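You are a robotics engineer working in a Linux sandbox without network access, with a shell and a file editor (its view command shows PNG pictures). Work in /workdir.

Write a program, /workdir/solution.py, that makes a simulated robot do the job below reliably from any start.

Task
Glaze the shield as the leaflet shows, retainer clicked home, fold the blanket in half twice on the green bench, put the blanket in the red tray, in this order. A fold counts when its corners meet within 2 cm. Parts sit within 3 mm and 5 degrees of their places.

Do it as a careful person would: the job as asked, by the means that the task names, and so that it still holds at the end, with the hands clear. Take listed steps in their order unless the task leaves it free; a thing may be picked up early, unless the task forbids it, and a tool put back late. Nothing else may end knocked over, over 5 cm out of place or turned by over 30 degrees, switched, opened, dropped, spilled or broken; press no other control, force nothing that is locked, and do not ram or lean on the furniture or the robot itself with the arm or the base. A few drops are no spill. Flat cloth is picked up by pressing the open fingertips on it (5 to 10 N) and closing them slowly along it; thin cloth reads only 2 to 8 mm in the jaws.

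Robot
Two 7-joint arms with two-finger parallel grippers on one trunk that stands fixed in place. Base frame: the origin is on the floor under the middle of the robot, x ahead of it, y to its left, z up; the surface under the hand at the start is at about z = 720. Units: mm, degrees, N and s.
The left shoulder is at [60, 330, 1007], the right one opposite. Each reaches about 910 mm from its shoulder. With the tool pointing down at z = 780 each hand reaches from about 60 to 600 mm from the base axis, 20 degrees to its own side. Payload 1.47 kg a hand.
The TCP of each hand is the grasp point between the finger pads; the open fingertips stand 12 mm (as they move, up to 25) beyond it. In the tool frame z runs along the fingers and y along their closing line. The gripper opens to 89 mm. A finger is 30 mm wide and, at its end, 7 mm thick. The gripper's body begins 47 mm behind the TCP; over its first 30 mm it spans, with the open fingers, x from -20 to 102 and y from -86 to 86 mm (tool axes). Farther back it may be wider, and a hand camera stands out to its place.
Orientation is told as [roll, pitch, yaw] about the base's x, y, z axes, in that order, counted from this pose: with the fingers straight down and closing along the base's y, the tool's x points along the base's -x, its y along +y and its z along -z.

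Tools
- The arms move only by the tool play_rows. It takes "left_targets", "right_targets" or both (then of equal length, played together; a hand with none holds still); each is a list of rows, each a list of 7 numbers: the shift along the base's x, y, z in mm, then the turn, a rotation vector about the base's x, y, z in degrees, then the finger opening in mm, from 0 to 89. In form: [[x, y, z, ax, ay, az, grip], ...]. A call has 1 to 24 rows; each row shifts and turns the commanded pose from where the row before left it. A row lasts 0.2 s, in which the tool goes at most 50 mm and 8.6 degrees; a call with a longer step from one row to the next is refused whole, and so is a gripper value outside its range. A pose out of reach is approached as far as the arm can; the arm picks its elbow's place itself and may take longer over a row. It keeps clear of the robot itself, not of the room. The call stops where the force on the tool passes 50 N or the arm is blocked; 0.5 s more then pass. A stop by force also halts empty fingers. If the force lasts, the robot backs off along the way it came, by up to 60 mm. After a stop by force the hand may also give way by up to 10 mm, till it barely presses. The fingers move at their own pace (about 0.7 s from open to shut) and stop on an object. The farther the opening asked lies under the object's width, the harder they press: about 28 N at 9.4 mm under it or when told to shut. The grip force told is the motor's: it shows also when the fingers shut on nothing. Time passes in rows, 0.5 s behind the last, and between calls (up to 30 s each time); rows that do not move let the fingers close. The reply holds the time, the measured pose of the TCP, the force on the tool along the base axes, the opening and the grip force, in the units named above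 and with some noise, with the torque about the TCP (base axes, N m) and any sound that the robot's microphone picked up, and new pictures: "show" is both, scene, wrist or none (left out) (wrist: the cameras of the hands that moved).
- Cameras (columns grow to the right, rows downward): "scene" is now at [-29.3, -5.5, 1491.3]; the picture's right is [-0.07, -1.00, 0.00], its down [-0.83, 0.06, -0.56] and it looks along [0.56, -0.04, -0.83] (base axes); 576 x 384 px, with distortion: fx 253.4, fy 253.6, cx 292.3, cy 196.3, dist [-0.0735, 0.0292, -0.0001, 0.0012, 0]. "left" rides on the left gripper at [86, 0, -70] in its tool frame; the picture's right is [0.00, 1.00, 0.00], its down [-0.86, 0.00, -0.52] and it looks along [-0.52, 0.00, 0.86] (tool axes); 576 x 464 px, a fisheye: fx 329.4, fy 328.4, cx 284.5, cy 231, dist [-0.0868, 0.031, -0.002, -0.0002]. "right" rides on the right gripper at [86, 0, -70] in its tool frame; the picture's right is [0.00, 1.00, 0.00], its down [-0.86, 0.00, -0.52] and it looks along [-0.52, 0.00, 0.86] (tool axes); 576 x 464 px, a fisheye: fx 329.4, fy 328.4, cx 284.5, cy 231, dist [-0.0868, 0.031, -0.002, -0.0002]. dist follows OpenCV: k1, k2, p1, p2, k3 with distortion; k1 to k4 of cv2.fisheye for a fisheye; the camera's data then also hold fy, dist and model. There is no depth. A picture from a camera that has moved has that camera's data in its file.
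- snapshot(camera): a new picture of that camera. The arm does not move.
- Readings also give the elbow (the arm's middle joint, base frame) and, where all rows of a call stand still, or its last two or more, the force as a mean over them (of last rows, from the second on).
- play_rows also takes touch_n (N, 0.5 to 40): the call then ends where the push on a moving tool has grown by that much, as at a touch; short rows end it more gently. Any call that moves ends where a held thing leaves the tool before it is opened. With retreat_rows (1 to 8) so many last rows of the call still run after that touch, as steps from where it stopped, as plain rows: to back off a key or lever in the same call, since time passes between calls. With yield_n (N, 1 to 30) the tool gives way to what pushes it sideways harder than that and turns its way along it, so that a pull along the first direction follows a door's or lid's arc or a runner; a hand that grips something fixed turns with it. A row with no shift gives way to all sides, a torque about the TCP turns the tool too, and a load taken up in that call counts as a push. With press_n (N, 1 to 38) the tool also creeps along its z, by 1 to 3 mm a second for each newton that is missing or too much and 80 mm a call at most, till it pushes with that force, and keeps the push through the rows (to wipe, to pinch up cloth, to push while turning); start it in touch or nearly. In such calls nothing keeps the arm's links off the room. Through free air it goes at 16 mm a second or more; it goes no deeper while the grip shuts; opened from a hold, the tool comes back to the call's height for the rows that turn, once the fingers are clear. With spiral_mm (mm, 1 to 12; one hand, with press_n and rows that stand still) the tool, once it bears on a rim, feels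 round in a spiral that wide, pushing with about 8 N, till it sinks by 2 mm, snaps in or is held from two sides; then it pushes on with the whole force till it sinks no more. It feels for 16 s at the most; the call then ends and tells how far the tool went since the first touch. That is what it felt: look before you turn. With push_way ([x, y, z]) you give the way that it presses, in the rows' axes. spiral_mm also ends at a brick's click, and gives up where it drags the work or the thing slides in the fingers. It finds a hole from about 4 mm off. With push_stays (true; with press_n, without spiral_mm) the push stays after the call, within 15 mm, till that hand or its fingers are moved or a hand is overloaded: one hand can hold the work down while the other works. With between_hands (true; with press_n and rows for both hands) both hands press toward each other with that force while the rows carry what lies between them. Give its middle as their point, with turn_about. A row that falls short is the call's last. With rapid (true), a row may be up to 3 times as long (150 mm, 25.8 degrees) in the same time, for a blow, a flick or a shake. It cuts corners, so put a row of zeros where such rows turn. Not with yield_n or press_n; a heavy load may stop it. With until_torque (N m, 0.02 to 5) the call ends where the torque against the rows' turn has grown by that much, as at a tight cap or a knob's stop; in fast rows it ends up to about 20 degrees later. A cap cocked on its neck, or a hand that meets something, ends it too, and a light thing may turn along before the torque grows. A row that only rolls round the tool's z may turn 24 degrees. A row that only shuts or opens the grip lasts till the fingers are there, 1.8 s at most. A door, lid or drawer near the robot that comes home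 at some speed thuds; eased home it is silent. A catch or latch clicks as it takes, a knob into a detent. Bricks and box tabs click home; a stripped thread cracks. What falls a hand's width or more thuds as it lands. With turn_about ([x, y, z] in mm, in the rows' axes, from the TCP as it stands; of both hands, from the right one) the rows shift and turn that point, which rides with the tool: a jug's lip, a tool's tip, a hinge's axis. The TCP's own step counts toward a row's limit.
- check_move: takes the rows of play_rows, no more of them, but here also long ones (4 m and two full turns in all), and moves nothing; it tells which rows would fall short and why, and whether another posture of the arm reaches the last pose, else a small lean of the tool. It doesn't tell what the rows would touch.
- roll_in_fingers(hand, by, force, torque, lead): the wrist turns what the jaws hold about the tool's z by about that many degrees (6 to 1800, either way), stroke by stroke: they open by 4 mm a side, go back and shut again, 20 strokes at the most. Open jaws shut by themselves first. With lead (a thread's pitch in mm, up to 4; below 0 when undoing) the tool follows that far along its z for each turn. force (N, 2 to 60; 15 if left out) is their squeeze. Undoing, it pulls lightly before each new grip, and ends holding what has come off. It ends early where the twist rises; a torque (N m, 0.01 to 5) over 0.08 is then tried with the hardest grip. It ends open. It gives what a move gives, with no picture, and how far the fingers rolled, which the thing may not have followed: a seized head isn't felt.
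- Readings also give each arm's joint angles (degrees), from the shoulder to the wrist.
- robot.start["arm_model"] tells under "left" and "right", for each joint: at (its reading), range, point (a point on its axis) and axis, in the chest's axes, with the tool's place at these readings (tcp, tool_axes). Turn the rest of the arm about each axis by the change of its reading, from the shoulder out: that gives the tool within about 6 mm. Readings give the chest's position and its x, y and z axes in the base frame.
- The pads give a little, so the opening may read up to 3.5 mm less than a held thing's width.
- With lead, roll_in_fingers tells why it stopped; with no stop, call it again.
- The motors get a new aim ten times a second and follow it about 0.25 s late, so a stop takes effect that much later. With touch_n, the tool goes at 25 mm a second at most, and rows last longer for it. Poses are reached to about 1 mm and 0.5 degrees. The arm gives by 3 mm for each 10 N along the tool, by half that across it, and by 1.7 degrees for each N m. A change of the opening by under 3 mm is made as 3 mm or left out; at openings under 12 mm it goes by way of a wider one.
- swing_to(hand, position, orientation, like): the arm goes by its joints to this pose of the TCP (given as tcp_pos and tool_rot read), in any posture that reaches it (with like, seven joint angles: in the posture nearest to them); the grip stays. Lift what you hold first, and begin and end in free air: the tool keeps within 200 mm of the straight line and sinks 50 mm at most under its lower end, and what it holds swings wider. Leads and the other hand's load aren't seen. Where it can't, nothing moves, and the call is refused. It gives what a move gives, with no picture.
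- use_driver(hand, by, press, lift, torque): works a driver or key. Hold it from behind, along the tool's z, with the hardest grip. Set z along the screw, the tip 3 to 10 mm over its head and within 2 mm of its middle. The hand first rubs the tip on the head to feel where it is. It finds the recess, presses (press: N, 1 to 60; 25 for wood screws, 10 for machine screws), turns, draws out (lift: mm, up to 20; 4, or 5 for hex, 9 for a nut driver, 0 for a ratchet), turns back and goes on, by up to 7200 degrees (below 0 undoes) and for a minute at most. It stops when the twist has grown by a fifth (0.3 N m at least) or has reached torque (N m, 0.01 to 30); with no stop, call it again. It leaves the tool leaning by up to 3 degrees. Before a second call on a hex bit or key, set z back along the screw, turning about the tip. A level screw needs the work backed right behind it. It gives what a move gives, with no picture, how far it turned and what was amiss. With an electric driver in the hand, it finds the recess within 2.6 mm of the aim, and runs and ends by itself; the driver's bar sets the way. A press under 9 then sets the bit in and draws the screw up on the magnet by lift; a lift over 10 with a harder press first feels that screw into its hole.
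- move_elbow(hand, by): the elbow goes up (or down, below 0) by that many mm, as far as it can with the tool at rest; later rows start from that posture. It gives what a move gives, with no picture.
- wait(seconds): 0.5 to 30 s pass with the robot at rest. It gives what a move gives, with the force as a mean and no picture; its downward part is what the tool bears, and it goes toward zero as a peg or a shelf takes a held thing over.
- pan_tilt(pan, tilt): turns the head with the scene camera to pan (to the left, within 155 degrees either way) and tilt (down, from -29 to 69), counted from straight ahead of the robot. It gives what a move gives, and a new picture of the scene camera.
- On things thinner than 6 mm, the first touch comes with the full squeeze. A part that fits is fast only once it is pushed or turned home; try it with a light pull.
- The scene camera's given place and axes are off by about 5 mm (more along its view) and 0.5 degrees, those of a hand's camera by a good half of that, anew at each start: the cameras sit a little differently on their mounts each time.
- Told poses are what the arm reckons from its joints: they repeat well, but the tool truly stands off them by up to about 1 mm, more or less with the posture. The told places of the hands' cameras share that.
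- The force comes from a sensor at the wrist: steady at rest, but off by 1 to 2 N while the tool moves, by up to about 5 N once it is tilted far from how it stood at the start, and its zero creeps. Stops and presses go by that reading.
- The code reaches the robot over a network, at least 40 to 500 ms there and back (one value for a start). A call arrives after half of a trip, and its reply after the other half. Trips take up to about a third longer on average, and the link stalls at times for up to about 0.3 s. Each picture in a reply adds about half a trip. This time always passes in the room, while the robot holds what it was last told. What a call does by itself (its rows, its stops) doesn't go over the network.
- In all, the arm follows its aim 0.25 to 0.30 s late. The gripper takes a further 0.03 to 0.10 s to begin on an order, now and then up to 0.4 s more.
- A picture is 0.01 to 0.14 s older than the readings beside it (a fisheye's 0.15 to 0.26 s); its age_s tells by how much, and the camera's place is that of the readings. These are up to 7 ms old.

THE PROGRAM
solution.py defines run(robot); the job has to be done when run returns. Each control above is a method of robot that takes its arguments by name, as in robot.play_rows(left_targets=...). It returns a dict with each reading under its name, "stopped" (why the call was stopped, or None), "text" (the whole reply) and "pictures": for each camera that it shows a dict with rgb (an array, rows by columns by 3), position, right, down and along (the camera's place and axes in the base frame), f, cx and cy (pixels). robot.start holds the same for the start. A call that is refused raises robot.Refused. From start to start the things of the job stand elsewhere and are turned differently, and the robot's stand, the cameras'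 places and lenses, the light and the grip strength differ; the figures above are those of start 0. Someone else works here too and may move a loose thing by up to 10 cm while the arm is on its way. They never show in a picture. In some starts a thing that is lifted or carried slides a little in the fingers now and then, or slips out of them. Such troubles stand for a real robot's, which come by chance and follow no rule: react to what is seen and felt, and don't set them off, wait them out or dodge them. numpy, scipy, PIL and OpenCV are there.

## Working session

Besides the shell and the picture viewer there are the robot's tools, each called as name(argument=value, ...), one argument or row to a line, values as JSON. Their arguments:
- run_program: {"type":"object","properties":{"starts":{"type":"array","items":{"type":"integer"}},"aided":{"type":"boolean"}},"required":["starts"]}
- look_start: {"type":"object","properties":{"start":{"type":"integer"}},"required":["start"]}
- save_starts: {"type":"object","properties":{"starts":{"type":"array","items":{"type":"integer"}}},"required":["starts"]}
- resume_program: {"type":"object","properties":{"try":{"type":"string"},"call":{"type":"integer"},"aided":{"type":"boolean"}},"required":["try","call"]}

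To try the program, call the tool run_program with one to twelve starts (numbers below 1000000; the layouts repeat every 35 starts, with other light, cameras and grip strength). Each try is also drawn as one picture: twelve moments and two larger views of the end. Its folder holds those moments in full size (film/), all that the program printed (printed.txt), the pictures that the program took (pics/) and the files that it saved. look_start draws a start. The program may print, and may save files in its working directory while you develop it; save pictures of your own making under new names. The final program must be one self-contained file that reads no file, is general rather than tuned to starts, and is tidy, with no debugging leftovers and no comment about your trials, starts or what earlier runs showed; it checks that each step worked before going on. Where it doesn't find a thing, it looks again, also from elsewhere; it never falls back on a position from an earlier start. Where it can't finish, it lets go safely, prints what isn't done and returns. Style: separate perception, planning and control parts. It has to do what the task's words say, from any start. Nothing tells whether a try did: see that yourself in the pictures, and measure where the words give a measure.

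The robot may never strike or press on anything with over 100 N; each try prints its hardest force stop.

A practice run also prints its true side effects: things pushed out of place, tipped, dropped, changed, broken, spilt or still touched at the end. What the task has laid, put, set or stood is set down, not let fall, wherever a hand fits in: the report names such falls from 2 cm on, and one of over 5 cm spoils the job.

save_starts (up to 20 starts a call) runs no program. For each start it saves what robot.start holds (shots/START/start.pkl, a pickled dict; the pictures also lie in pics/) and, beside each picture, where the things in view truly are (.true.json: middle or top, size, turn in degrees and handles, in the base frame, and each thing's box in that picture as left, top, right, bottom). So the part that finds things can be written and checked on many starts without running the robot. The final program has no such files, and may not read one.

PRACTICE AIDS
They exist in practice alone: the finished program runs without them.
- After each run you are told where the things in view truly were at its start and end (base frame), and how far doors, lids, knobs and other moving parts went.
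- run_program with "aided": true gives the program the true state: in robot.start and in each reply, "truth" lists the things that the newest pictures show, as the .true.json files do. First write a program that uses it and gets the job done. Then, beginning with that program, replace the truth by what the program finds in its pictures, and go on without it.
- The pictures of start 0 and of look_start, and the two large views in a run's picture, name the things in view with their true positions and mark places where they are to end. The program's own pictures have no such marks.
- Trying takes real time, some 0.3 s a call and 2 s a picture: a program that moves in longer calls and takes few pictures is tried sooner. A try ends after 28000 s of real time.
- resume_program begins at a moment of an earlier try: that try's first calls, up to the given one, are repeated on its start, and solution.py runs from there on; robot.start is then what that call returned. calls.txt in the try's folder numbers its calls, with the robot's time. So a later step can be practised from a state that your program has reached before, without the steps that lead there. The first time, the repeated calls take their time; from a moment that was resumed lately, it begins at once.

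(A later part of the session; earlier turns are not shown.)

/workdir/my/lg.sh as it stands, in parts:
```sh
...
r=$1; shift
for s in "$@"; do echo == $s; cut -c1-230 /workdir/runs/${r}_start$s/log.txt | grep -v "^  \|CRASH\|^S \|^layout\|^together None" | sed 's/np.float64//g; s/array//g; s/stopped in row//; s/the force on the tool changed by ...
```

run_program(
  starts=[0,2,3,6,7,13,15,16,17,21,30,31],
  aided=true,
)

```text
start 0: the program ran to its end; ended at 360 s after 145 calls; force stops 0; side effects: spatter blanket is still touched; picture: runs/016_start0/film.png
truly, at the start (base frame, mm): cover lens middle [377.0, 225.0, 733.0], turned -5.0 degrees; cover lens middle [385.0, 390.0, 733.0], turned 0.0 degrees; filter lens middle [394.0, 313.0, 733.0], turned -3.0 degrees; lens retainer middle [421.0, 121.0, 726.0], turned 42.0 degrees; blanket middle [597.0, -117.0, 742.0], its own corners [[621.0, -40.0, 721.0], [708.0, -153.0, 722.0], [467.0, -163.0, 721.0], [516.0, -3.0, 721.0]], 23% lying open; green bench top [645.0, -20.0, 720.0], turned -90.0 degrees; blanket tray top [560.0, -410.0, 724.0], turned -90.0 degrees; red tray middle [560.0, -410.0, 737.0], turned -90.0 degrees; hand shield middle [656.0, 315.0, 744.0], turned -90.0 degrees
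truly, at the end (base frame, mm): cover lens middle [377.0, 225.0, 733.0], turned -5.0 degrees; cover lens middle [385.0, 390.0, 733.0], turned 0.0 degrees; filter lens middle [394.0, 313.0, 733.0], turned -3.0 degrees; lens retainer middle [442.0, 119.0, 726.0], turned 39.0 degrees; blanket middle [631.0, -23.0, 729.0], its own corners [[659.0, 138.0, 763.0], [499.0, 0.0, 738.0], [637.0, -276.0, 721.0], [497.0, -84.0, 727.0]], 33% lying open; green bench top [645.0, -20.0, 720.0], turned -90.0 degrees; blanket tray top [560.0, -411.0, 724.0], turned -90.0 degrees; hand shield middle [656.0, 315.0, 744.0], turned -90.0 degrees; red tray middle [560.0, -411.0, 737.0], turned -90.0 degrees; leaflet middle [890.0, -256.0, 853.0], turned -91.0 degrees

start 2: the program ran to its end; ended at 375 s after 162 calls; force stops 0; side effects: none; picture: runs/016_start2/film.png
truly, at the start (base frame, mm): cover lens middle [441.0, 328.0, 733.0], turned 0.0 degrees; cover lens middle [437.0, 484.0, 733.0], turned -4.0 degrees; filter lens middle [443.0, 403.0, 733.0], turned 4.0 degrees; lens retainer middle [491.0, 211.0, 726.0], turned 3.0 degrees; blanket middle [612.0, -17.0, 739.0], its own corners [[651.0, 53.0, 721.0], [747.0, -46.0, 721.0], [519.0, -109.0, 721.0], [543.0, 121.0, 722.0]], 33% lying open; green bench top [695.0, 80.0, 720.0], turned -90.0 degrees; blanket tray top [610.0, -310.0, 724.0], turned -90.0 degrees; hand shield middle [706.0, 415.0, 744.0], turned -90.0 degrees
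truly, at the end (base frame, mm): cover lens middle [441.0, 328.0, 733.0], turned 0.0 degrees; cover lens middle [437.0, 484.0, 733.0], turned -4.0 degrees; filter lens middle [443.0, 403.0, 733.0], turned 4.0 degrees; lens retainer middle [424.0, 605.0, 726.0], turned 0.0 degrees; blanket middle [605.0, -317.0, 731.0], its own corners [[507.0, -231.0, 731.0], [524.0, -222.0, 726.0], [526.0, -221.0, 725.0], [514.0, -250.0, 725.0]], 22% lying open; green bench top [695.0, 80.0, 720.0], turned -90.0 degrees; blanket tray top [610.0, -310.0, 724.0], turned -90.0 degrees; red tray middle [610.0, -310.0, 737.0], turned -90.0 degrees; leaflet middle [869.0, -281.0, 853.0], turned -92.0 degrees; hand shield middle [706.0, 415.0, 744.0], turned -90.0 degrees

start 3: the program ran to its end; ended at 296 s after 126 calls; force stops 0; side effects: none; picture: runs/016_start3/film.png
truly, at the start (base frame, mm): cover lens middle [397.0, 322.0, 733.0], turned 0.0 degrees; cover lens middle [378.0, 491.0, 733.0], turned -3.0 degrees; filter lens middle [385.0, 405.0, 733.0], turned 0.0 degrees; lens retainer middle [469.0, 208.0, 726.0], turned -16.0 degrees; blanket middle [582.0, -11.0, 739.0], its own corners [[601.0, 52.0, 721.0], [700.0, -44.0, 724.0], [485.0, -77.0, 721.0], [461.0, 114.0, 721.0]], 32% lying open; green bench top [645.0, 80.0, 720.0], turned -90.0 degrees; blanket tray top [560.0, -310.0, 724.0], turned -90.0 degrees; hand shield middle [656.0, 415.0, 744.0], turned -90.0 degrees; red tray middle [560.0, -310.0, 737.0], turned -90.0 degrees
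truly, at the end (base frame, mm): cover lens middle [397.0, 322.0, 733.0], turned 0.0 degrees; cover lens middle [378.0, 491.0, 733.0], turned -3.0 degrees; filter lens middle [385.0, 405.0, 733.0], turned 0.0 degrees; lens retainer middle [376.0, 605.0, 726.0], turned 0.0 degrees; blanket middle [552.0, -305.0, 728.0], its own corners [[464.0, -203.0, 729.0], [460.0, -212.0, 725.0], [449.0, -227.0, 735.0], [468.0, -200.0, 730.0]], 27% lying open; green bench top [645.0, 80.0, 720.0], turned -90.0 degrees; blanket tray top [560.0, -310.0, 724.0], turned -90.0 degrees; red tray middle [560.0, -310.0, 737.0], turned -90.0 degrees; hand shield middle [656.0, 415.0, 744.0], turned -90.0 degrees; leaflet middle [852.0, -173.0, 853.0], turned -85.0 degrees

start 6: the program ran to its end; ended at 240 s after 115 calls; force stops 0; side effects: spatter blanket is still touched; picture: runs/016_start6/film.png
truly, at the start (base frame, mm): cover lens middle [385.0, 270.0, 733.0], turned 0.0 degrees; cover lens middle [376.0, 446.0, 733.0], turned 9.0 degrees; filter lens middle [389.0, 351.0, 733.0], turned 7.0 degrees; lens retainer middle [341.0, -7.0, 726.0], turned 102.0 degrees; blanket middle [607.0, -4.0, 742.0], its own corners [[641.0, 69.0, 721.0], [724.0, -49.0, 721.0], [550.0, -108.0, 721.0], [536.0, 102.0, 721.0]], 24% lying open; blanket tray top [560.0, -360.0, 724.0], turned -90.0 degrees; hand shield middle [656.0, 365.0, 744.0], turned -90.0 degrees; red tray middle [560.0, -360.0, 737.0], turned -90.0 degrees
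truly, at the end (base frame, mm): cover lens middle [385.0, 270.0, 733.0], turned 0.0 degrees; cover lens middle [376.0, 446.0, 733.0], turned 9.0 degrees; filter lens middle [389.0, 351.0, 733.0], turned 7.0 degrees; lens retainer middle [377.0, 554.0, 726.0], turned 180.0 degrees; blanket middle [421.0, 15.0, 724.0], its own corners [[359.0, 213.0, 724.0], [333.0, -164.0, 723.0], [338.0, -180.0, 721.0], [326.0, 200.0, 722.0]], 48% lying open; green bench top [645.0, 30.0, 720.0], turned -90.0 degrees; blanket tray top [560.0, -360.0, 724.0], turned -90.0 degrees; red tray middle [560.0, -360.0, 737.0], turned -90.0 degrees; hand shield middle [656.0, 365.0, 744.0], turned -90.0 degrees

start 7: the program ran to its end; ended at 390 s after 165 calls; force stops 0; side effects: spatter blanket is still touched; picture: runs/016_start7/film.png
truly, at the start (base frame, mm): cover lens middle [435.0, 220.0, 733.0], turned 0.0 degrees; cover lens middle [437.0, 395.0, 733.0], turned -5.0 degrees; filter lens middle [426.0, 313.0, 733.0], turned 1.0 degrees; lens retainer middle [428.0, 126.0, 726.0], turned -36.0 degrees; blanket middle [541.0, -101.0, 737.0], its own corners [[570.0, -38.0, 721.0], [660.0, -133.0, 721.0], [426.0, -156.0, 721.0], [463.0, 32.0, 722.0]], 31% lying open; green bench top [695.0, -20.0, 720.0], turned -90.0 degrees; blanket tray top [610.0, -410.0, 724.0], turned -90.0 degrees; red tray middle [610.0, -410.0, 737.0], turned -90.0 degrees; hand shield middle [706.0, 315.0, 744.0], turned -90.0 degrees
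truly, at the end (base frame, mm): cover lens middle [435.0, 220.0, 733.0], turned 0.0 degrees; filter lens middle [426.0, 313.0, 733.0], turned 1.0 degrees; blanket middle [585.0, -18.0, 724.0], its own corners [[413.0, 193.0, 721.0], [704.0, 120.0, 739.0], [759.0, -220.0, 721.0], [380.0, -195.0, 721.0]], 90% lying open; green bench top [695.0, -20.0, 720.0], turned -90.0 degrees; blanket tray top [607.0, -404.0, 724.0], turned -88.0 degrees; hand shield middle [706.0, 315.0, 744.0], turned -90.0 degrees; red tray middle [607.0, -404.0, 737.0], turned -88.0 degrees; leaflet middle [935.0, -362.0, 853.0], turned -92.0 degrees

start 13: the program ran to its end; ended at 484 s after 192 calls; force stops 0; side effects: none; picture: runs/016_start13/film.png
truly, at the start (base frame, mm): cover lens middle [485.0, 270.0, 733.0], turned 0.0 degrees; cover lens middle [490.0, 437.0, 733.0], turned 1.0 degrees; filter lens middle [481.0, 362.0, 733.0], turned 3.0 degrees; lens retainer middle [450.0, 144.0, 726.0], turned 68.0 degrees; blanket middle [691.0, -32.0, 739.0], its own corners [[730.0, 39.0, 721.0], [812.0, -68.0, 722.0], [563.0, -98.0, 721.0], [649.0, 99.0, 722.0]], 30% lying open; blanket tray top [660.0, -360.0, 724.0], turned -90.0 degrees; red tray middle [660.0, -360.0, 737.0], turned -90.0 degrees; hand shield middle [756.0, 365.0, 744.0], turned -90.0 degrees
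truly, at the end (base frame, mm): cover lens middle [485.0, 270.0, 733.0], turned 0.0 degrees; cover lens middle [490.0, 437.0, 733.0], turned 1.0 degrees; filter lens middle [481.0, 362.0, 733.0], turned 3.0 degrees; lens retainer middle [493.0, 57.0, 726.0], turned 93.0 degrees; blanket middle [659.0, -344.0, 729.0], its own corners [[577.0, -229.0, 740.0], [592.0, -229.0, 733.0], [561.0, -261.0, 725.0], [560.0, -276.0, 727.0]], 28% lying open; green bench top [745.0, 30.0, 720.0], turned -90.0 degrees; blanket tray top [660.0, -360.0, 724.0], turned -90.0 degrees; red tray middle [660.0, -360.0, 737.0], turned -90.0 degrees; hand shield middle [756.0, 365.0, 744.0], turned -90.0 degrees; leaflet middle [957.0, -307.0, 853.0], turned -95.0 degrees

start 15: the program ran to its end; ended at 347 s after 145 calls; force stops 0; side effects: none; picture: runs/016_start15/film.png
truly, at the start (base frame, mm): cover lens middle [495.0, 220.0, 733.0], turned 4.0 degrees; cover lens middle [485.0, 390.0, 733.0], turned 0.0 degrees; filter lens middle [489.0, 312.0, 733.0], turned -1.0 degrees; lens retainer middle [512.0, 123.0, 726.0], turned -20.0 degrees; blanket middle [609.0, -92.0, 741.0], its own corners [[633.0, -30.0, 721.0], [733.0, -120.0, 722.0], [505.0, -169.0, 735.0], [542.0, 24.0, 722.0]], 29% lying open; green bench top [745.0, -20.0, 720.0], turned -90.0 degrees; blanket tray top [660.0, -410.0, 724.0], turned -90.0 degrees; red tray middle [660.0, -410.0, 737.0], turned -90.0 degrees
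truly, at the end (base frame, mm): cover lens middle [495.0, 220.0, 733.0], turned 4.0 degrees; cover lens middle [485.0, 390.0, 733.0], turned 0.0 degrees; filter lens middle [489.0, 312.0, 733.0], turned -1.0 degrees; lens retainer middle [477.0, 504.0, 726.0], turned 0.0 degrees; blanket middle [672.0, -414.0, 728.0], its own corners [[574.0, -327.0, 736.0], [591.0, -307.0, 728.0], [592.0, -310.0, 726.0], [589.0, -314.0, 725.0]], 27% lying open; green bench top [745.0, -20.0, 720.0], turned -90.0 degrees; blanket tray top [678.0, -420.0, 724.0], turned -93.0 degrees; red tray middle [678.0, -420.0, 737.0], turned -93.0 degrees; leaflet middle [940.0, -347.0, 853.0], turned -90.0 degrees; hand shield middle [756.0, 315.0, 744.0], turned -90.0 degrees

start 16: the program ran to its end; ended at 370 s after 173 calls; force stops 7, the hardest at 50 N; side effects: blanket tray was pushed out of place; spatter blanket is still touched; picture: runs/016_start16/film.png
truly, at the start (base frame, mm): cover lens middle [431.0, 316.0, 733.0], turned -4.0 degrees; cover lens middle [445.0, 489.0, 733.0], turned 3.0 degrees; filter lens middle [439.0, 411.0, 733.0], turned 6.0 degrees; lens retainer middle [544.0, 231.0, 726.0], turned -10.0 degrees; blanket middle [550.0, -10.0, 738.0], its own corners [[575.0, 54.0, 721.0], [670.0, -49.0, 724.0], [468.0, -87.0, 721.0], [444.0, 103.0, 722.0]], 33% lying open; green bench top [695.0, 80.0, 720.0], turned -90.0 degrees; blanket tray top [610.0, -310.0, 724.0], turned -90.0 degrees; hand shield middle [706.0, 415.0, 744.0], turned -90.0 degrees; red tray middle [610.0, -310.0, 737.0], turned -90.0 degrees
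truly, at the end (base frame, mm): cover lens middle [431.0, 316.0, 733.0], turned -4.0 degrees; cover lens middle [445.0, 489.0, 733.0], turned 3.0 degrees; filter lens middle [439.0, 411.0, 733.0], turned 6.0 degrees; lens retainer middle [567.0, 220.0, 726.0], turned -11.0 degrees; blanket middle [659.0, 82.0, 734.0], its own corners [[775.0, 125.0, 724.0], [647.0, 182.0, 730.0], [445.0, -14.0, 726.0], [698.0, -86.0, 742.0]], 42% lying open; green bench top [695.0, 80.0, 720.0], turned -90.0 degrees; blanket tray top [541.0, -156.0, 724.0], turned 178.0 degrees; red tray middle [541.0, -156.0, 737.0], turned 178.0 degrees; leaflet middle [864.0, -245.0, 853.0], turned -91.0 degrees; hand shield middle [706.0, 415.0, 744.0], turned -90.0 degrees

start 17: the program ran to its end; ended at 341 s after 150 calls; force stops 0; side effects: none; picture: runs/016_start17/film.png
truly, at the start (base frame, mm): cover lens middle [447.0, 168.0, 733.0], turned -1.0 degrees; cover lens middle [428.0, 335.0, 733.0], turned -5.0 degrees; filter lens middle [437.0, 248.0, 733.0], turned -6.0 degrees; lens retainer middle [560.0, 69.0, 726.0], turned -3.0 degrees; blanket middle [532.0, -121.0, 743.0], its own corners [[568.0, -60.0, 721.0], [650.0, -162.0, 726.0], [424.0, -162.0, 721.0], [482.0, -16.0, 721.0]], 23% lying open; green bench top [695.0, -70.0, 720.0], turned -90.0 degrees; blanket tray top [610.0, -460.0, 724.0], turned -90.0 degrees; hand shield middle [706.0, 265.0, 744.0], turned -90.0 degrees
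truly, at the end (base frame, mm): cover lens middle [447.0, 168.0, 733.0], turned -1.0 degrees; cover lens middle [428.0, 335.0, 733.0], turned -5.0 degrees; filter lens middle [437.0, 248.0, 733.0], turned -6.0 degrees; lens retainer middle [367.0, 456.0, 726.0], turned -1.0 degrees; blanket middle [603.0, -452.0, 728.0], its own corners [[512.0, -357.0, 726.0], [509.0, -373.0, 734.0], [521.0, -344.0, 739.0], [520.0, -348.0, 734.0]], 26% lying open; green bench top [695.0, -70.0, 720.0], turned -90.0 degrees; blanket tray top [610.0, -460.0, 724.0], turned -90.0 degrees; red tray middle [610.0, -460.0, 737.0], turned -90.0 degrees; leaflet middle [895.0, -435.0, 853.0], turned -84.0 degrees; hand shield middle [706.0, 265.0, 744.0], turned -90.0 degrees

start 21: the program ran to its end; ended at 415 s after 145 calls; force stops 0; side effects: none; picture: runs/016_start21/film.png
truly, at the start (base frame, mm): cover lens middle [495.0, 324.0, 733.0], turned 10.0 degrees; cover lens middle [475.0, 487.0, 733.0], turned 13.0 degrees; filter lens middle [481.0, 408.0, 733.0], turned -2.0 degrees; lens retainer middle [544.0, 221.0, 726.0], turned -1.0 degrees; blanket middle [658.0, -24.0, 739.0], its own corners [[679.0, 34.0, 721.0], [774.0, -75.0, 722.0], [546.0, -92.0, 721.0], [609.0, 80.0, 747.0]], 31% lying open; green bench top [745.0, 80.0, 720.0], turned -90.0 degrees; blanket tray top [660.0, -310.0, 724.0], turned -90.0 degrees; hand shield middle [756.0, 415.0, 744.0], turned -90.0 degrees; red tray middle [660.0, -310.0, 737.0], turned -90.0 degrees
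truly, at the end (base frame, mm): cover lens middle [495.0, 324.0, 733.0], turned 10.0 degrees; cover lens middle [475.0, 487.0, 733.0], turned 13.0 degrees; filter lens middle [481.0, 408.0, 733.0], turned -2.0 degrees; lens retainer middle [476.0, 605.0, 726.0], turned 0.0 degrees; blanket middle [593.0, -6.0, 725.0], its own corners [[527.0, 52.0, 723.0], [488.0, 85.0, 721.0], [493.0, 88.0, 722.0], [541.0, 94.0, 721.0]], 23% lying open; green bench top [745.0, 80.0, 720.0], turned -90.0 degrees; blanket tray top [660.0, -310.0, 724.0], turned -90.0 degrees; red tray middle [660.0, -310.0, 737.0], turned -90.0 degrees; leaflet middle [950.0, -255.0, 853.0], turned -88.0 degrees; hand shield middle [756.0, 415.0, 744.0], turned -90.0 degrees

start 30: the program ran to its end; ended at 468 s after 190 calls; force stops 0; side effects: none; picture: runs/016_start30/film.png
truly, at the start (base frame, mm): cover lens middle [477.0, 372.0, 733.0], turned -8.0 degrees; cover lens middle [474.0, 546.0, 733.0], turned -8.0 degrees; filter lens middle [488.0, 457.0, 733.0], turned 2.0 degrees; lens retainer middle [610.0, 255.0, 726.0], turned -18.0 degrees; blanket middle [681.0, 56.0, 743.0], its own corners [[725.0, 142.0, 721.0], [799.0, 23.0, 727.0], [599.0, -29.0, 721.0], [586.0, 132.0, 721.0]], 23% lying open; green bench top [745.0, 130.0, 720.0], turned -90.0 degrees; blanket tray top [660.0, -260.0, 724.0], turned -90.0 degrees; hand shield middle [756.0, 465.0, 744.0], turned -90.0 degrees
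truly, at the end (base frame, mm): cover lens middle [477.0, 372.0, 733.0], turned -8.0 degrees; cover lens middle [474.0, 546.0, 733.0], turned -8.0 degrees; filter lens middle [488.0, 457.0, 733.0], turned 2.0 degrees; lens retainer middle [475.0, 655.0, 726.0], turned 0.0 degrees; blanket middle [660.0, -261.0, 727.0], its own corners [[568.0, -171.0, 732.0], [568.0, -163.0, 725.0], [568.0, -158.0, 727.0], [568.0, -168.0, 728.0]], 26% lying open; green bench top [745.0, 130.0, 720.0], turned -90.0 degrees; blanket tray top [660.0, -260.0, 724.0], turned -90.0 degrees; red tray middle [660.0, -260.0, 737.0], turned -90.0 degrees; hand shield middle [756.0, 465.0, 744.0], turned -90.0 degrees; leaflet middle [988.0, -110.0, 853.0], turned -89.0 degrees

start 31: the program ran to its end; ended at 543 s after 198 calls; force stops 0; side effects: none; picture: runs/016_start31/film.png
truly, at the start (base frame, mm): cover lens middle [445.0, 364.0, 733.0], turned 1.0 degrees; cover lens middle [435.0, 540.0, 733.0], turned 0.0 degrees; filter lens middle [439.0, 454.0, 733.0], turned -10.0 degrees; lens retainer middle [522.0, 269.0, 726.0], turned 92.0 degrees; blanket middle [574.0, 51.0, 739.0], its own corners [[589.0, 113.0, 721.0], [695.0, 23.0, 723.0], [476.0, -27.0, 721.0], [426.0, 134.0, 722.0]], 30% lying open; green bench top [695.0, 130.0, 720.0], turned -90.0 degrees; blanket tray top [610.0, -260.0, 724.0], turned -90.0 degrees; red tray middle [610.0, -260.0, 737.0], turned -90.0 degrees; hand shield middle [706.0, 465.0, 744.0], turned -90.0 degrees
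truly, at the end (base frame, mm): cover lens middle [445.0, 364.0, 733.0], turned 1.0 degrees; cover lens middle [435.0, 540.0, 733.0], turned 0.0 degrees; filter lens middle [439.0, 454.0, 733.0], turned -10.0 degrees; lens retainer middle [428.0, 656.0, 726.0], turned -180.0 degrees; blanket middle [613.0, -244.0, 729.0], its own corners [[515.0, -156.0, 725.0], [519.0, -171.0, 737.0], [542.0, -131.0, 748.0], [553.0, -129.0, 737.0]], 28% lying open; green bench top [695.0, 130.0, 720.0], turned -90.0 degrees; blanket tray top [610.0, -260.0, 724.0], turned -90.0 degrees; red tray middle [610.0, -260.0, 737.0], turned -90.0 degrees; leaflet middle [887.0, -163.0, 853.0], turned -94.0 degrees; hand shield middle [706.0, 465.0, 744.0], turned -90.0 degrees
```

```bash
cd /workdir; for k in 2 3 13 15 17 21 30 31 6; do echo "=== $k $(grep VAR runs/016_start$k/log.txt)"; awk '/## placed/{f=1} f' runs/016_start$k/log.txt | grep -v '^together None' | grep -v '^tray' | sed -e "s/\[0.0, 0.0\], //g; s/, 743.0//g; s/\.0//g; s/ t [0-9.]* w / w/; s/, /,/g" | cut -c1-190; done
```

```text
=== 2 VAR 44 40
## placed call 113 w975 [[361,266,721],[365,259,721],[366,-134,721],[362,-127,725]] [8,393,8,393,400,386] [536. 246. 729.] [ 537. -122.  730.]
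## survey call 117 w990 [[361,266,721],[365,259,721],[366,-134,721],[362,-127,725]] [8,393,8,393,400,386] [403.5 207. ] 0.96
pinch [('left',[542,66],3.6),('right',[373,66],2.4)]
## gripped call 124 w1042 [[362,249,722],[368,246,721],[366,-118,721],[362,-111,725]] [6,364,8,360,367,357]
pinch [('left',[542,66],5.3),('right',[373,66],4.1)]
## gripped call 129 w1178 [[360,231,721],[375,238,721],[370,-107,721],[363,-96,725]] [16,345,13,327,338,334]
pinch [('left',[542,66],3.6),('right',[373,66],4.1)]
## gripped call 134 w1302 [[360,216,721],[376,224,721],[372,-93,721],[365,-81,725]] [17,317,13,297,309,305]
pinch [('left',[542,66],4.3),('right',[373,66],4.3)]
## gripped call 139 w1372 [[361,200,721],[378,211,721],[375,-82,721],[366,-65,725]] [20,293,19,265,282,276]
## lifted call 141 w1409 [[453,264,762],[474,259,745],[474,250,737],[465,255,757]] [21,9,10,15,25,9] [642. 252. 893.] [473. 252. 893.]
## placed call 143 w1460 [[454,55,724],[472,66,725],[475,71,721],[461,44,721]] [21,5,30,13,26,24] [641. -69. 730.] [473. -69. 732.]
## survey call 147 w1520 [[456,63,724],[473,74,725],[477,79,721],[463,52,721]] [20,6,30,13,26,24] [210.1 162.6] 0.93
TOP 7490 [[460,-76,721],[650,-78,737],[650,63,733],[456,63,724]]
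scoop 15.85 [557.6 -63.7]
scooped 728.81 2.40
## gripped call 155 w1584 [[451,68,724],[467,79,725],[471,84,721],[458,57,721]] [19,6,29,13,25,23]
## lifted call 157 w1616 [[497,-107,725],[512,-96,723],[515,-92,721],[506,-124,721]] [18,5,33,19,23,28] [442. 400. 928.] [ 620. -177.  820.]
## placed call 159 w1644 [[507,-231,731],[524,-222,726],[526,-221,725],[514,-250,725]] [19,2,31,20,21,29] [442. 400. 928.] [ 609. -383.  735.]
## end call 162 w1658 [[507,-231,731],[524,-222,726],[526,-221,725],[514,-250,725]] [19,2,31,20,21,29]
=== 3 VAR 44 30
## placed call 88 w817 [[316,-139,721],[312,-136,724],[312,255,724],[320,252,721]] [5,391,8,391,394,388] [488. 236. 731.] [ 487. -130.  730.]
## survey call 92 w833 [[316,-139,721],[312,-136,724],[311,255,724],[320,252,721]] [5,391,9,391,394,388] [402.1 203.9] 0.97
pinch [('left',[490,51],4.4),('right',[324,52],6.8)]
## gripped call 99 w891 [[317,-126,721],[312,-123,724],[312,235,724],[320,232,721]] [5,358,8,358,361,355]
pinch [('left',[490,51],4.4),('right',[324,52],5.2)]
## gripped call 104 w945 [[316,-110,721],[311,-106,724],[312,216,724],[320,214,721]] [6,322,8,324,326,320]
## lifted call 106 w967 [[419,244,751],[419,234,753],[412,253,750],[420,249,752]] [10,20,8,5,11,15] [589. 242. 917.] [425. 242. 917.]
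## placed call 108 w1003 [[415,72,721],[413,62,721],[412,82,726],[417,76,722]] [10,20,7,4,10,14] [592. -77. 733.] [425. -77. 734.]
## survey call 112 w1035 [[415,81,721],[412,72,721],[412,90,726],[416,85,721]] [9,18,6,4,9,13] [205.7 205.1] 0.97
TOP 7380 [[412,90,726],[414,-107,738],[611,-105,735],[609,91,727]]
scoop 32.97 [510.8 -72. ]
scooped 723.63 11.60
## gripped call 119 w1105 [[413,89,722],[410,80,721],[410,94,729],[415,92,723]] [9,14,5,3,5,13]
## lifted call 121 w1143 [[448,-71,724],[446,-81,721],[442,-85,731],[450,-67,724]] [10,5,19,4,15,14] [393. 393. 927.] [ 563. -182.  819.]
## placed call 123 w1186 [[464,-203,729],[460,-212,725],[449,-227,735],[468,-200,730]] [9,18,33,5,28,14] [393. 393. 927.] [ 555. -389.  735.]
## end call 126 w1217 [[464,-203,729],[460,-212,725],[449,-227,735],[468,-200,730]] [9,18,33,5,28,14]
=== 13 VAR 56 15
## placed call 148 w1389 [[420,210,721],[417,-182,721],[414,-185,722],[418,202,724]] [392,4,387,8,395,384] [591. 185. 731.] [ 591. -177.  730.]
## survey call 152 w1411 [[420,210,721],[417,-182,721],[414,-185,722],[418,202,724]] [392,4,387,8,395,384] [394.4 200. ] 0.97
pinch [('left',[594,6],4.3),('right',[432,6],2.7)]
## gripped call 159 w1555 [[425,195,721],[423,-177,721],[417,-172,722],[423,186,724]] [372,7,358,9,367,363]
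pinch [('left',[594,6],4.3),('right',[432,6],3.5)]
## gripped call 164 w1614 [[434,185,721],[429,-166,721],[417,-155,722],[428,169,723]] [351,16,324,17,340,335]
pinch [('left',[594,6],4.1),('right',[432,6],4.3)]
## gripped call 169 w1715 [[443,181,721],[444,-167,721],[430,-155,722],[436,164,723]] [348,18,319,18,336,331]
## lifted call 171 w1752 [[506,183,721],[519,186,721],[499,192,734],[497,204,739]] [13,20,12,22,11,28] [652. 194. 898.] [492. 194. 898.]
## placed call 173 w1801 [[506,43,734],[528,26,721],[495,12,738],[500,28,743]] [27,35,16,16,32,28] [ 654. -127.  734.] [ 491. -125.  731.]
## survey call 177 w1851 [[509,49,736],[533,26,721],[497,17,738],[503,33,743]] [33,37,17,17,34,30] [215.6 209.3] 0.90
TOP 7490 [[477,-156,724],[670,-174,736],[696,18,732],[509,49,736]]
scoop 459 [ 575.6 -121.7]
scooped 7249 11.90
## gripped call 185 w1902 [[515,66,735],[540,40,721],[500,29,736],[509,47,740]] [36,41,20,19,39,31]
## lifted call 187 w1928 [[540,-115,721],[575,-125,721],[538,-152,721],[543,-155,724]] [36,45,5,40,37,43] [496. 344. 927.] [ 676. -231.  819.]
## placed call 189 w1957 [[577,-229,740],[592,-229,733],[561,-261,725],[560,-276,727]] [15,44,15,49,35,56] [496. 344. 927.] [ 659. -437.  734.]
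## end call 192 w1974 [[577,-229,740],[592,-229,733],[561,-261,725],[560,-276,727]] [15,44,15,49,35,56]
=== 15 VAR 44 30
## placed call 107 w910 [[413,158,726],[418,156,723],[418,-235,721],[411,-233,723]] [5,391,7,391,393,389] [590. 143. 730.] [ 590. -223.  730.]
## survey call 111 w926 [[413,158,726],[418,156,723],[418,-235,721],[411,-233,723]] [5,391,7,391,393,389] [405. 204.] 0.97
pinch [('left',[595,-43],5.2),('right',[429,-43],6.8)]
## gripped call 119 w1045 [[411,138,726],[416,136,723],[420,-223,721],[413,-222,723]] [5,359,7,360,361,358]
pinch [('left',[595,-43],4.8),('right',[429,-43],4.8)]
## gripped call 124 w1190 [[410,120,726],[415,118,723],[419,-205,721],[413,-204,723]] [5,323,6,324,325,322]
## lifted call 126 w1240 [[470,153,751],[476,147,750],[478,145,750],[474,138,750]] [8,2,8,15,11,9] [654. 150. 916.] [488. 150. 916.]
## placed call 128 w1303 [[466,-15,729],[470,-18,725],[472,-23,723],[468,-29,721]] [5,5,7,14,10,11] [ 655. -171.  733.] [ 492. -170.  735.]
## survey call 132 w1349 [[462,-9,730],[466,-12,725],[469,-17,722],[465,-23,721]] [5,5,7,14,10,11] [208.3 205.9] 0.96
TOP 7370 [[462,-9,730],[473,-205,737],[668,-196,736],[661,-1,728]]
scoop 35.54 [ 572.5 -165.6]
scooped 725.30 11.60
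## gripped call 138 w1412 [[460,-4,731],[462,-3,725],[465,-8,722],[461,-14,721]] [2,5,7,10,6,11]
## lifted call 140 w1445 [[560,-216,729],[562,-204,724],[566,-208,722],[564,-215,721]] [12,5,7,4,10,11] [494. 300. 928.] [ 708. -292.  819.]
## placed call 142 w1482 [[574,-327,736],[591,-307,728],[592,-310,726],[589,-314,725]] [26,3,5,19,24,7] [494. 300. 928.] [ 673. -497.  735.]
## end call 145 w1502 [[574,-327,736],[591,-307,728],[592,-310,726],[589,-314,725]] [26,3,5,19,24,7]
=== 17 VAR 56 40
## placed call 112 w951 [[366,-285,721],[368,107,723],[371,108,721],[372,-287,721]] [392,3,395,6,393,394] [543.  89. 730.] [ 542. -278.  730.]
## survey call 116 w966 [[366,-285,721],[367,107,723],[371,108,721],[372,-287,721]] [392,4,395,6,393,394] [402.2 205.4] 0.96
pinch [('left',[549,-94],5.5),('right',[382,-95],8)]
## gripped call 124 w1100 [[369,-276,721],[366,85,723],[370,86,721],[374,-277,721]] [361,4,363,5,362,362]
pinch [('left',[549,-94],4),('right',[382,-95],5.5)]
## gripped call 129 w1189 [[368,-258,721],[368,67,723],[371,68,721],[373,-259,721]] [325,3,327,5,326,326]
## lifted call 131 w1226 [[462,90,748],[466,111,746],[471,106,745],[472,103,747]] [21,7,3,16,18,10] [646.  95. 912.] [479.  95. 912.]
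## placed call 133 w1286 [[464,-86,722],[470,-64,729],[471,-69,725],[471,-76,721]] [22,5,7,12,18,12] [ 647. -225.  732.] [ 480. -225.  735.]
## survey call 137 w1360 [[462,-81,722],[467,-61,730],[468,-64,726],[469,-71,721]] [20,3,7,12,18,10] [207. 207.] 0.96
TOP 7410 [[467,-61,730],[463,-259,724],[658,-258,721],[662,-64,726]]
scoop 37.23 [ 563.5 -219.7]
scooped 723.87 12.70
## gripped call 143 w1412 [[461,-68,722],[467,-58,731],[468,-51,729],[468,-58,722]] [11,7,7,12,18,1]
## lifted call 145 w1442 [[494,-230,722],[498,-232,732],[500,-212,732],[500,-219,725]] [4,20,7,12,18,13] [447. 245. 927.] [ 612. -331.  819.]
## placed call 147 w1476 [[512,-357,726],[509,-373,734],[520,-344,739],[520,-348,734]] [16,31,4,12,15,27] [447. 245. 927.] [ 605. -537.  735.]
## end call 150 w1492 [[512,-357,726],[509,-373,734],[521,-344,739],[520,-348,734]] [16,31,4,12,15,27]
=== 21 VAR 56 30
## placed call 100 w1260 [[419,-137,723],[390,-134,721],[390,258,721],[418,252,723]] [29,392,28,389,396,387] [578. 247. 730.] [ 579. -117.  730.]
## survey call 104 w1288 [[419,-137,723],[390,-134,721],[390,258,721],[418,252,723]] [29,392,28,389,396,387] [400.5 219. ] 0.97
pinch [('left',[575,65],5.2),('right',[394,65],2.3)]
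## gripped call 111 w1399 [[419,-117,723],[390,-113,721],[389,244,721],[416,238,723]] [29,357,27,355,362,351]
pinch [('left',[575,65],4.9),('right',[394,65],2.3)]
## gripped call 116 w1495 [[420,-100,723],[389,-97,721],[390,229,721],[421,224,723]] [31,326,31,324,330,322]
pinch [('left',[575,65],4.3),('right',[394,65],12.8)]
## gripped call 121 w1553 [[424,-88,723],[393,-85,721],[394,218,721],[424,212,723]] [31,303,30,300,307,298]
pinch [('left',[575,65],6.1),('right',[394,65],6.7)]
## gripped call 126 w1646 [[424,-85,723],[392,-81,721],[402,212,721],[435,207,723]] [32,293,33,292,297,291]
## lifted call 128 w1678 [[527,240,729],[481,242,738],[491,251,740],[537,263,734]] [46,13,47,25,37,59] [662. 255. 888.] [482. 255. 888.]
## placed call 130 w1726 [[525,40,723],[487,72,721],[492,75,722],[539,82,721]] [49,5,47,44,48,52] [663. -65. 731.] [481. -64. 731.]
## survey call 134 w1760 [[524,43,723],[485,75,721],[490,78,722],[537,85,721]] [50,5,47,43,48,52] [227.9 164.7] 0.91
TOP 7460 [[473,-69,721],[684,-91,722],[701,60,722],[485,75,721]]
scoop 20.39 [573.3 -59.7]
scooped 728.37 00
## gripped call 142 w1811 [[524,45,723],[485,77,721],[490,80,722],[538,87,721]] [50,5,48,44,48,53]
## end call 145 w1835 [[527,52,723],[488,85,721],[493,88,722],[541,94,721]] [51,5,48,44,49,53]
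=== 30 VAR 44 30
## placed call 152 w1401 [[416,304,724],[413,-82,725],[417,-89,721],[419,307,721]] [386,8,396,4,393,389] [590. 292. 731.] [590. -73. 730.]
## survey call 156 w1420 [[416,304,724],[413,-82,725],[417,-89,721],[419,307,721]] [386,8,396,4,393,389] [402.  203.9] 0.96
pinch [('left',[595,108],6),('right',[429,107],7.2)]
## gripped call 163 w1530 [[415,286,724],[415,-71,725],[419,-78,721],[419,289,721]] [357,8,367,5,364,360]
pinch [('left',[595,108],5.6),('right',[429,107],6)]
## gripped call 168 w1651 [[413,267,724],[415,-53,725],[419,-60,721],[416,271,721]] [320,8,331,5,327,324]
## lifted call 170 w1690 [[472,288,758],[474,262,754],[474,276,749],[475,277,750]] [26,14,1,11,12,15] [654. 270. 916.] [489. 270. 918.]
## placed call 172 w1733 [[472,135,728],[471,121,721],[472,133,723],[473,134,724]] [14,12,1,1,2,13] [655. -21. 733.] [490. -21. 733.]
## survey call 176 w1769 [[472,141,729],[472,129,721],[473,140,723],[474,141,724]] [12,11,1,2,1,12] [207.1 205.5] 0.96
TOP 7380 [[472,141,729],[475,-52,738],[672,-48,736],[668,149,723]]
scoop 37.32 [575.  -16.1]
scooped 7246 13.60
## gripped call 183 w1822 [[471,146,729],[470,136,721],[471,147,723],[472,148,724]] [10,11,1,2,1,12]
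## lifted call 185 w1848 [[546,-46,730],[547,-55,721],[545,-44,723],[546,-44,725]] [9,11,1,2,2,11] [494. 448. 928.] [ 680. -131.  818.]
## placed call 187 w1881 [[568,-170,733],[568,-163,725],[568,-157,727],[568,-168,728]] [7,6,11,2,13,5] [494. 448. 928.] [ 663. -337.  735.]
## end call 190 w1901 [[568,-171,732],[568,-163,725],[568,-158,727],[568,-168,728]] [8,5,10,3,13,5]
=== 31 VAR 44 15
## placed call 150 w1758 [[371,-91,721],[368,300,729],[381,305,721],[386,-89,721]] [391,13,394,15,396,389] [535. 291. 731.] [536. -74. 730.]
## survey call 154 w1782 [[371,-91,721],[368,300,729],[381,305,721],[386,-88,721]] [391,13,393,15,396,388] [406.6 204.1] 0.96
pinch [('left',[547,106],5.2),('right',[381,104],2.5)]
## gripped call 161 w1857 [[373,-79,721],[372,282,728],[391,294,722],[390,-81,721]] [361,22,375,17,373,363]
pinch [('left',[547,106],4),('right',[381,104],4)]
## gripped call 166 w1932 [[374,-62,721],[372,266,728],[392,280,724],[395,-69,721]] [328,24,349,22,342,335]
pinch [('left',[547,106],6),('right',[381,104],4)]
## gripped call 171 w2005 [[374,-46,721],[370,251,728],[390,265,724],[395,-54,721]] [297,24,319,22,311,306]
pinch [('left',[547,106],4.5),('right',[381,104],4)]
## gripped call 176 w2064 [[375,-44,721],[369,245,728],[388,260,724],[397,-53,721]] [289,24,313,23,304,299]
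## lifted call 178 w2104 [[459,270,744],[457,277,750],[475,282,731],[482,268,729]] [7,18,15,23,20,26] [638. 270. 893.] [472. 271. 893.]
## placed call 180 w2159 [[454,102,721],[461,122,730],[480,136,731],[499,122,721]] [21,23,23,49,42,38] [639. -21. 731.] [473. -21. 732.]
## survey call 184 w2195 [[454,102,721],[461,122,730],[480,136,731],[499,123,721]] [21,23,23,49,42,38] [219.4 211.5] 0.92
TOP 7460 [[457,-78,721],[649,-75,737],[652,119,729],[461,122,730]]
scoop 58.48 [553.  -16.1]
scooped 724.46 120
## gripped call 191 w2257 [[457,140,721],[464,151,731],[483,171,735],[503,158,721]] [13,27,23,49,40,39]
## lifted call 193 w2282 [[496,-37,721],[502,-43,730],[514,-3,741],[537,-7,721]] [8,41,23,50,38,50] [441. 449. 928.] [ 622. -130.  819.]
## placed call 195 w2315 [[515,-156,725],[519,-171,737],[542,-131,748],[553,-129,737]] [15,46,11,46,36,54] [441. 448. 928.] [ 611. -337.  734.]
## end call 198 w2337 [[515,-156,725],[519,-171,737],[542,-131,748],[553,-129,737]] [15,46,11,46,36,54]
=== 6 VAR 44 30
## placed call 102 w790 [[324,210,725],[305,-182,723],[309,-198,721],[293,195,722]] [392,16,393,34,408,377] [481. 198. 730.] [ 481. -172.  730.]
## survey call 107 w803 [[323,210,725],[304,-182,723],[309,-198,721],[293,195,722]] [392,16,393,33,408,377] [414.  214.5] 0.94
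pinch [('left',[478,9],4.3),('right',[302,9],0.3)]
```

```bash
cd /workdir; ls; wc -l src/*.py; cat src/g_clplan.py
```

```text
mk.sh
my
pics
runs
shots
solution.py
src
start0
   112 src/a_head.py
   102 src/b_cam.py
   122 src/c_ctl.py
   176 src/d_outline.py
    46 src/dev.py
   169 src/e_parts.py
    51 src/f_reach.py
   149 src/g_clplan.py
   118 src/g_glplan.py
   123 src/h_hands.py
   310 src/i_glaze.py
   341 src/j_fold.py
    23 src/x_10.py
    89 src/x_11.py
    20 src/x_12.py
    41 src/x_13.py
    30 src/x_16.py
    44 src/x_a.py
    10 src/x_gl.py
     5 src/x_t.py
  2081 total


BLANKET = 391.0
PINCH_OPENING = 45.0
PINCH_DEPTHS = {"corner": 32.0, "edge": 32.0, "side": 16.0}
HANG_YAWS = {"left": 90.0, "right": -90.0}
FREE_DEPTH = 430.0
HEM = 56.0


def closing_yaw(hand, grip, near):
    """A side is pinched along its edge, a corner or a heap's edge across it."""
    return workable_yaw(hand, grip.xy, heading(grip.inward) + 90 * (grip.kind != "side"), near, room=165)


def pinch_pose(hand, grip, yaw, deeper=0.0, opening=PINCH_OPENING):
    """The open fingertips on the cloth. Far out the tool leans, but only about its closing line."""
    place = grip.xy + (PINCH_DEPTHS[grip.kind] + deeper) * grip.inward
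    way = towards(yaw) * np.sign(towards(yaw) @ towards(bearing(hand, place)))
    pose = reaching(hand, at(place, BENCH_Z), yaw, way=way, opening=opening)
    lean = np.linalg.norm(pose.lean)
    return pose.shifted(*(way * min(2 * lean, 10)), FINGER_HALF * np.sin(np.radians(lean)))


def grip_cost(hand, grip, layout):
    """How awkward this grip is for this hand."""
    pose = pinch_pose(hand, grip, closing_yaw(hand, grip, 0))
    outer = grip.xy - 23 * grip.inward * (grip.kind != "side")
    crowded = max(0, layout.right - outer[1]) * (outer[0] > layout.tray[0] - 160) + max(0, grip.xy[1] - layout.left)
    off_bench = max(0, layout.front + 2 - grip.xy[0]) + max(0, pose.p[0] + 70 - layout.front - FREE_DEPTH)
    lean = np.linalg.norm(pose.lean)
    return 4 * lean + 1000 * (lean > 30) + 6 * crowded + 10 * off_bench


def choose_neighbour(hand, outline, layout, other):
    """The trailing corner that shares an edge with the corner in the other hand."""
    options = [(0.2 * min(sum(v.runs), 400) - abs(v.angle - 90) - 3 * v.blunt - 0.3 * (v.xy[0] - layout.front)
                - grip_cost(hand, Grip(v.xy, v.inward, "corner"), layout), Grip(v.xy, v.inward, "corner"))
               for v in outline.vertices
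               if 170 < np.linalg.norm(v.xy - other[:2]) < BLANKET + 12 and v.xy[0] < other[0] - 90 and v.angle < 130]
    return max(options, key=lambda option: option[0])[1] if options else None


def tip_grips(outline):
    """Places to take a heap by, with their worth: the sharper the better."""
    for vertex in outline.vertices:
        yield 150 - max(vertex.angle, 75) - 2 * min(vertex.blunt, 15), Grip(vertex.xy, vertex.inward, "corner")
    for index in np.flatnonzero(outline.seen)[::15]:
        yield -70, outline.edge_grip(index)


def choose_tip(outline, layout, dice):
    options = [(worth + dice() - grip_cost(hand, grip, layout) + 0.05 * SIDE[hand] * (grip.xy - outline.centre)[1],
                hand, grip) for worth, grip in tip_grips(outline) for hand in HANDS]
    return max(options, key=lambda option: option[0])[1:] if options else None


def choose_far_tip(hand, outline, layout, other):
    options = [(0.3 * worth + np.linalg.norm(grip.xy - other[:2]) - grip_cost(hand, grip, layout), grip)
               for worth, grip in tip_grips(outline) if np.linalg.norm(grip.xy - other[:2]) > 200]
    return max(options, key=lambda option: option[0])[1] if options else None


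def width_of(end):
    return 0.0 if end is None else float(np.linalg.norm(end.corners["left"] - end.corners["right"]))


def inward_of(end, hand):
    """The way along the end from this hand's corner to the other one."""
    return unit(end.corners[OTHER[hand]] - end.corners[hand])


def side_grips(end, distance):
    """Grips on both side edges, this far from the end."""
    return {hand: Grip(end.corners[hand] + distance * end.sides[hand], -SIDE[hand] * across(end.sides[hand]), "side")
            for hand in HANDS}


def is_whole(end, layout):
    """Whether this near end has about the blanket's width, and the hands can get at its sides."""
    return (width_of(end) > BLANKET - 18
            and all(grip_cost(hand, grip, layout) < 200 for hand, grip in side_grips(end, HEM).items()))


def middle_grips(outline):
    """The middles of both sides, if the blanket lies open with all four corners out."""
    near, far = outline.end(180), outline.end(0)
    if near is None or far is None:
        return None
    lengths = [width_of(near), width_of(far), *(np.linalg.norm(far.corners[h] - near.corners[h]) for h in HANDS)]
    note("square", np.array(lengths), np.array([*near.cuts.values(), *far.cuts.values()]))
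    if np.abs(np.array(lengths) - BLANKET).max() > 15 or max(*near.cuts.values(), *far.cuts.values()) > 11:
        return None
    return {hand: grip._replace(xy=(near.corners[hand] + far.corners[hand]) / 2)
            for hand, grip in side_grips(near, BLANKET / 2).items()}


def sweep_path(hand, end):
    """A stroke along the diagonal, just clear of the flat cloth, that ends by pressing the corner down."""
    corner, inward = end.corners[hand], unit(end.sides[hand] + inward_of(end, hand))
    yaw = workable_yaw(hand, corner, heading(inward) + 90, HANG_YAWS[hand])
    lean = reaching(hand, at(corner, BENCH_Z), yaw).lean
    low = BENCH_Z + FINGER_HALF * np.sin(np.radians(np.linalg.norm(lean)))
    return [reaching(hand, at(corner + inside * inward, low + height), yaw, lean)
            for inside, height in ((72, 75), (68, 8), (14, 8), (14, 1))]


def pair_poses(centre, height, span, yaws, inward=0.0, angle=90.0):
    """Both hands' poses with their fingertips `span` apart and leaning towards each other."""
    return {hand: reaching(hand, at(centre + SIDE[hand] * towards(angle) * span / 2, BENCH_Z + height), yaws[hand],
                           -SIDE[hand] * towards(angle) * inward) for hand in HANDS}


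def tandem_poses(centre, height, span, angle=0.0, opening=0.0, back=0.0):
    """The left hand beyond the right one, the cameras turned away from each other, the fingers closing sideways."""
    return {hand: reaching(hand, at(centre + SIDE[hand] * towards(angle) * span / 2, BENCH_Z + height),
                           90 + 90 * SIDE[hand] + angle, (0, -back), np.array([0, -SIDE[hand]]), opening)
            for hand in HANDS}


def scoop_pose(hinge, yaw, height, opening, tilt):
    """The right hand with its inner fingertip behind the packet's raised spine and the outer one lower down."""
    rise = np.radians(tilt)
    tips = at(hinge.xy, height) - opening / 2 * at(hinge.inward * np.cos(rise), np.sin(rise))
    return reaching("right", tips, yaw, tilt * hinge.inward, opening=opening)


def towing_path(hinge, yaw, tray):
    """Poses that draw the packet by its spine over the tray's rim, turning as the trailing part does."""
    way = towards(90 + wrap(heading(tray.axis), 90))
    aside = -across(way) * ((tray.centre - hinge.xy) @ -across(way))
    before = (hinge.xy - tray.centre) @ way
    trailer, poses = hinge.xy + 130 * hinge.inward, []
    for ahead, swerve, height in ((before - 8, -0.85, 50), (min(before - 30, 185), -0.3, 90), (130, 0.2, 100),
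                                  (50, 0.2, 85), (-45, 0.05, 48), (-72, 0, 24), (-76, 0, 15)):
        place = tray.centre + ahead * way + swerve * aside
        back = unit(trailer - place)
        trailer = place + 130 * back
        poses.append(reaching("right", at(place, BENCH_Z + height), yaw + wrap(heading(back) - heading(hinge.inward)),
                              min(18, height / 2) * back))
    return poses


def is_folded(outline, length, slack=22):
    """Whether the outline is that of the blanket folded to this length and half its width."""
    if outline.area < 300:
        return False
    patch = outline.patch
    return np.abs(patch.size - (length, BLANKET / 2)).max() < slack and patch.fill > 0.86
```

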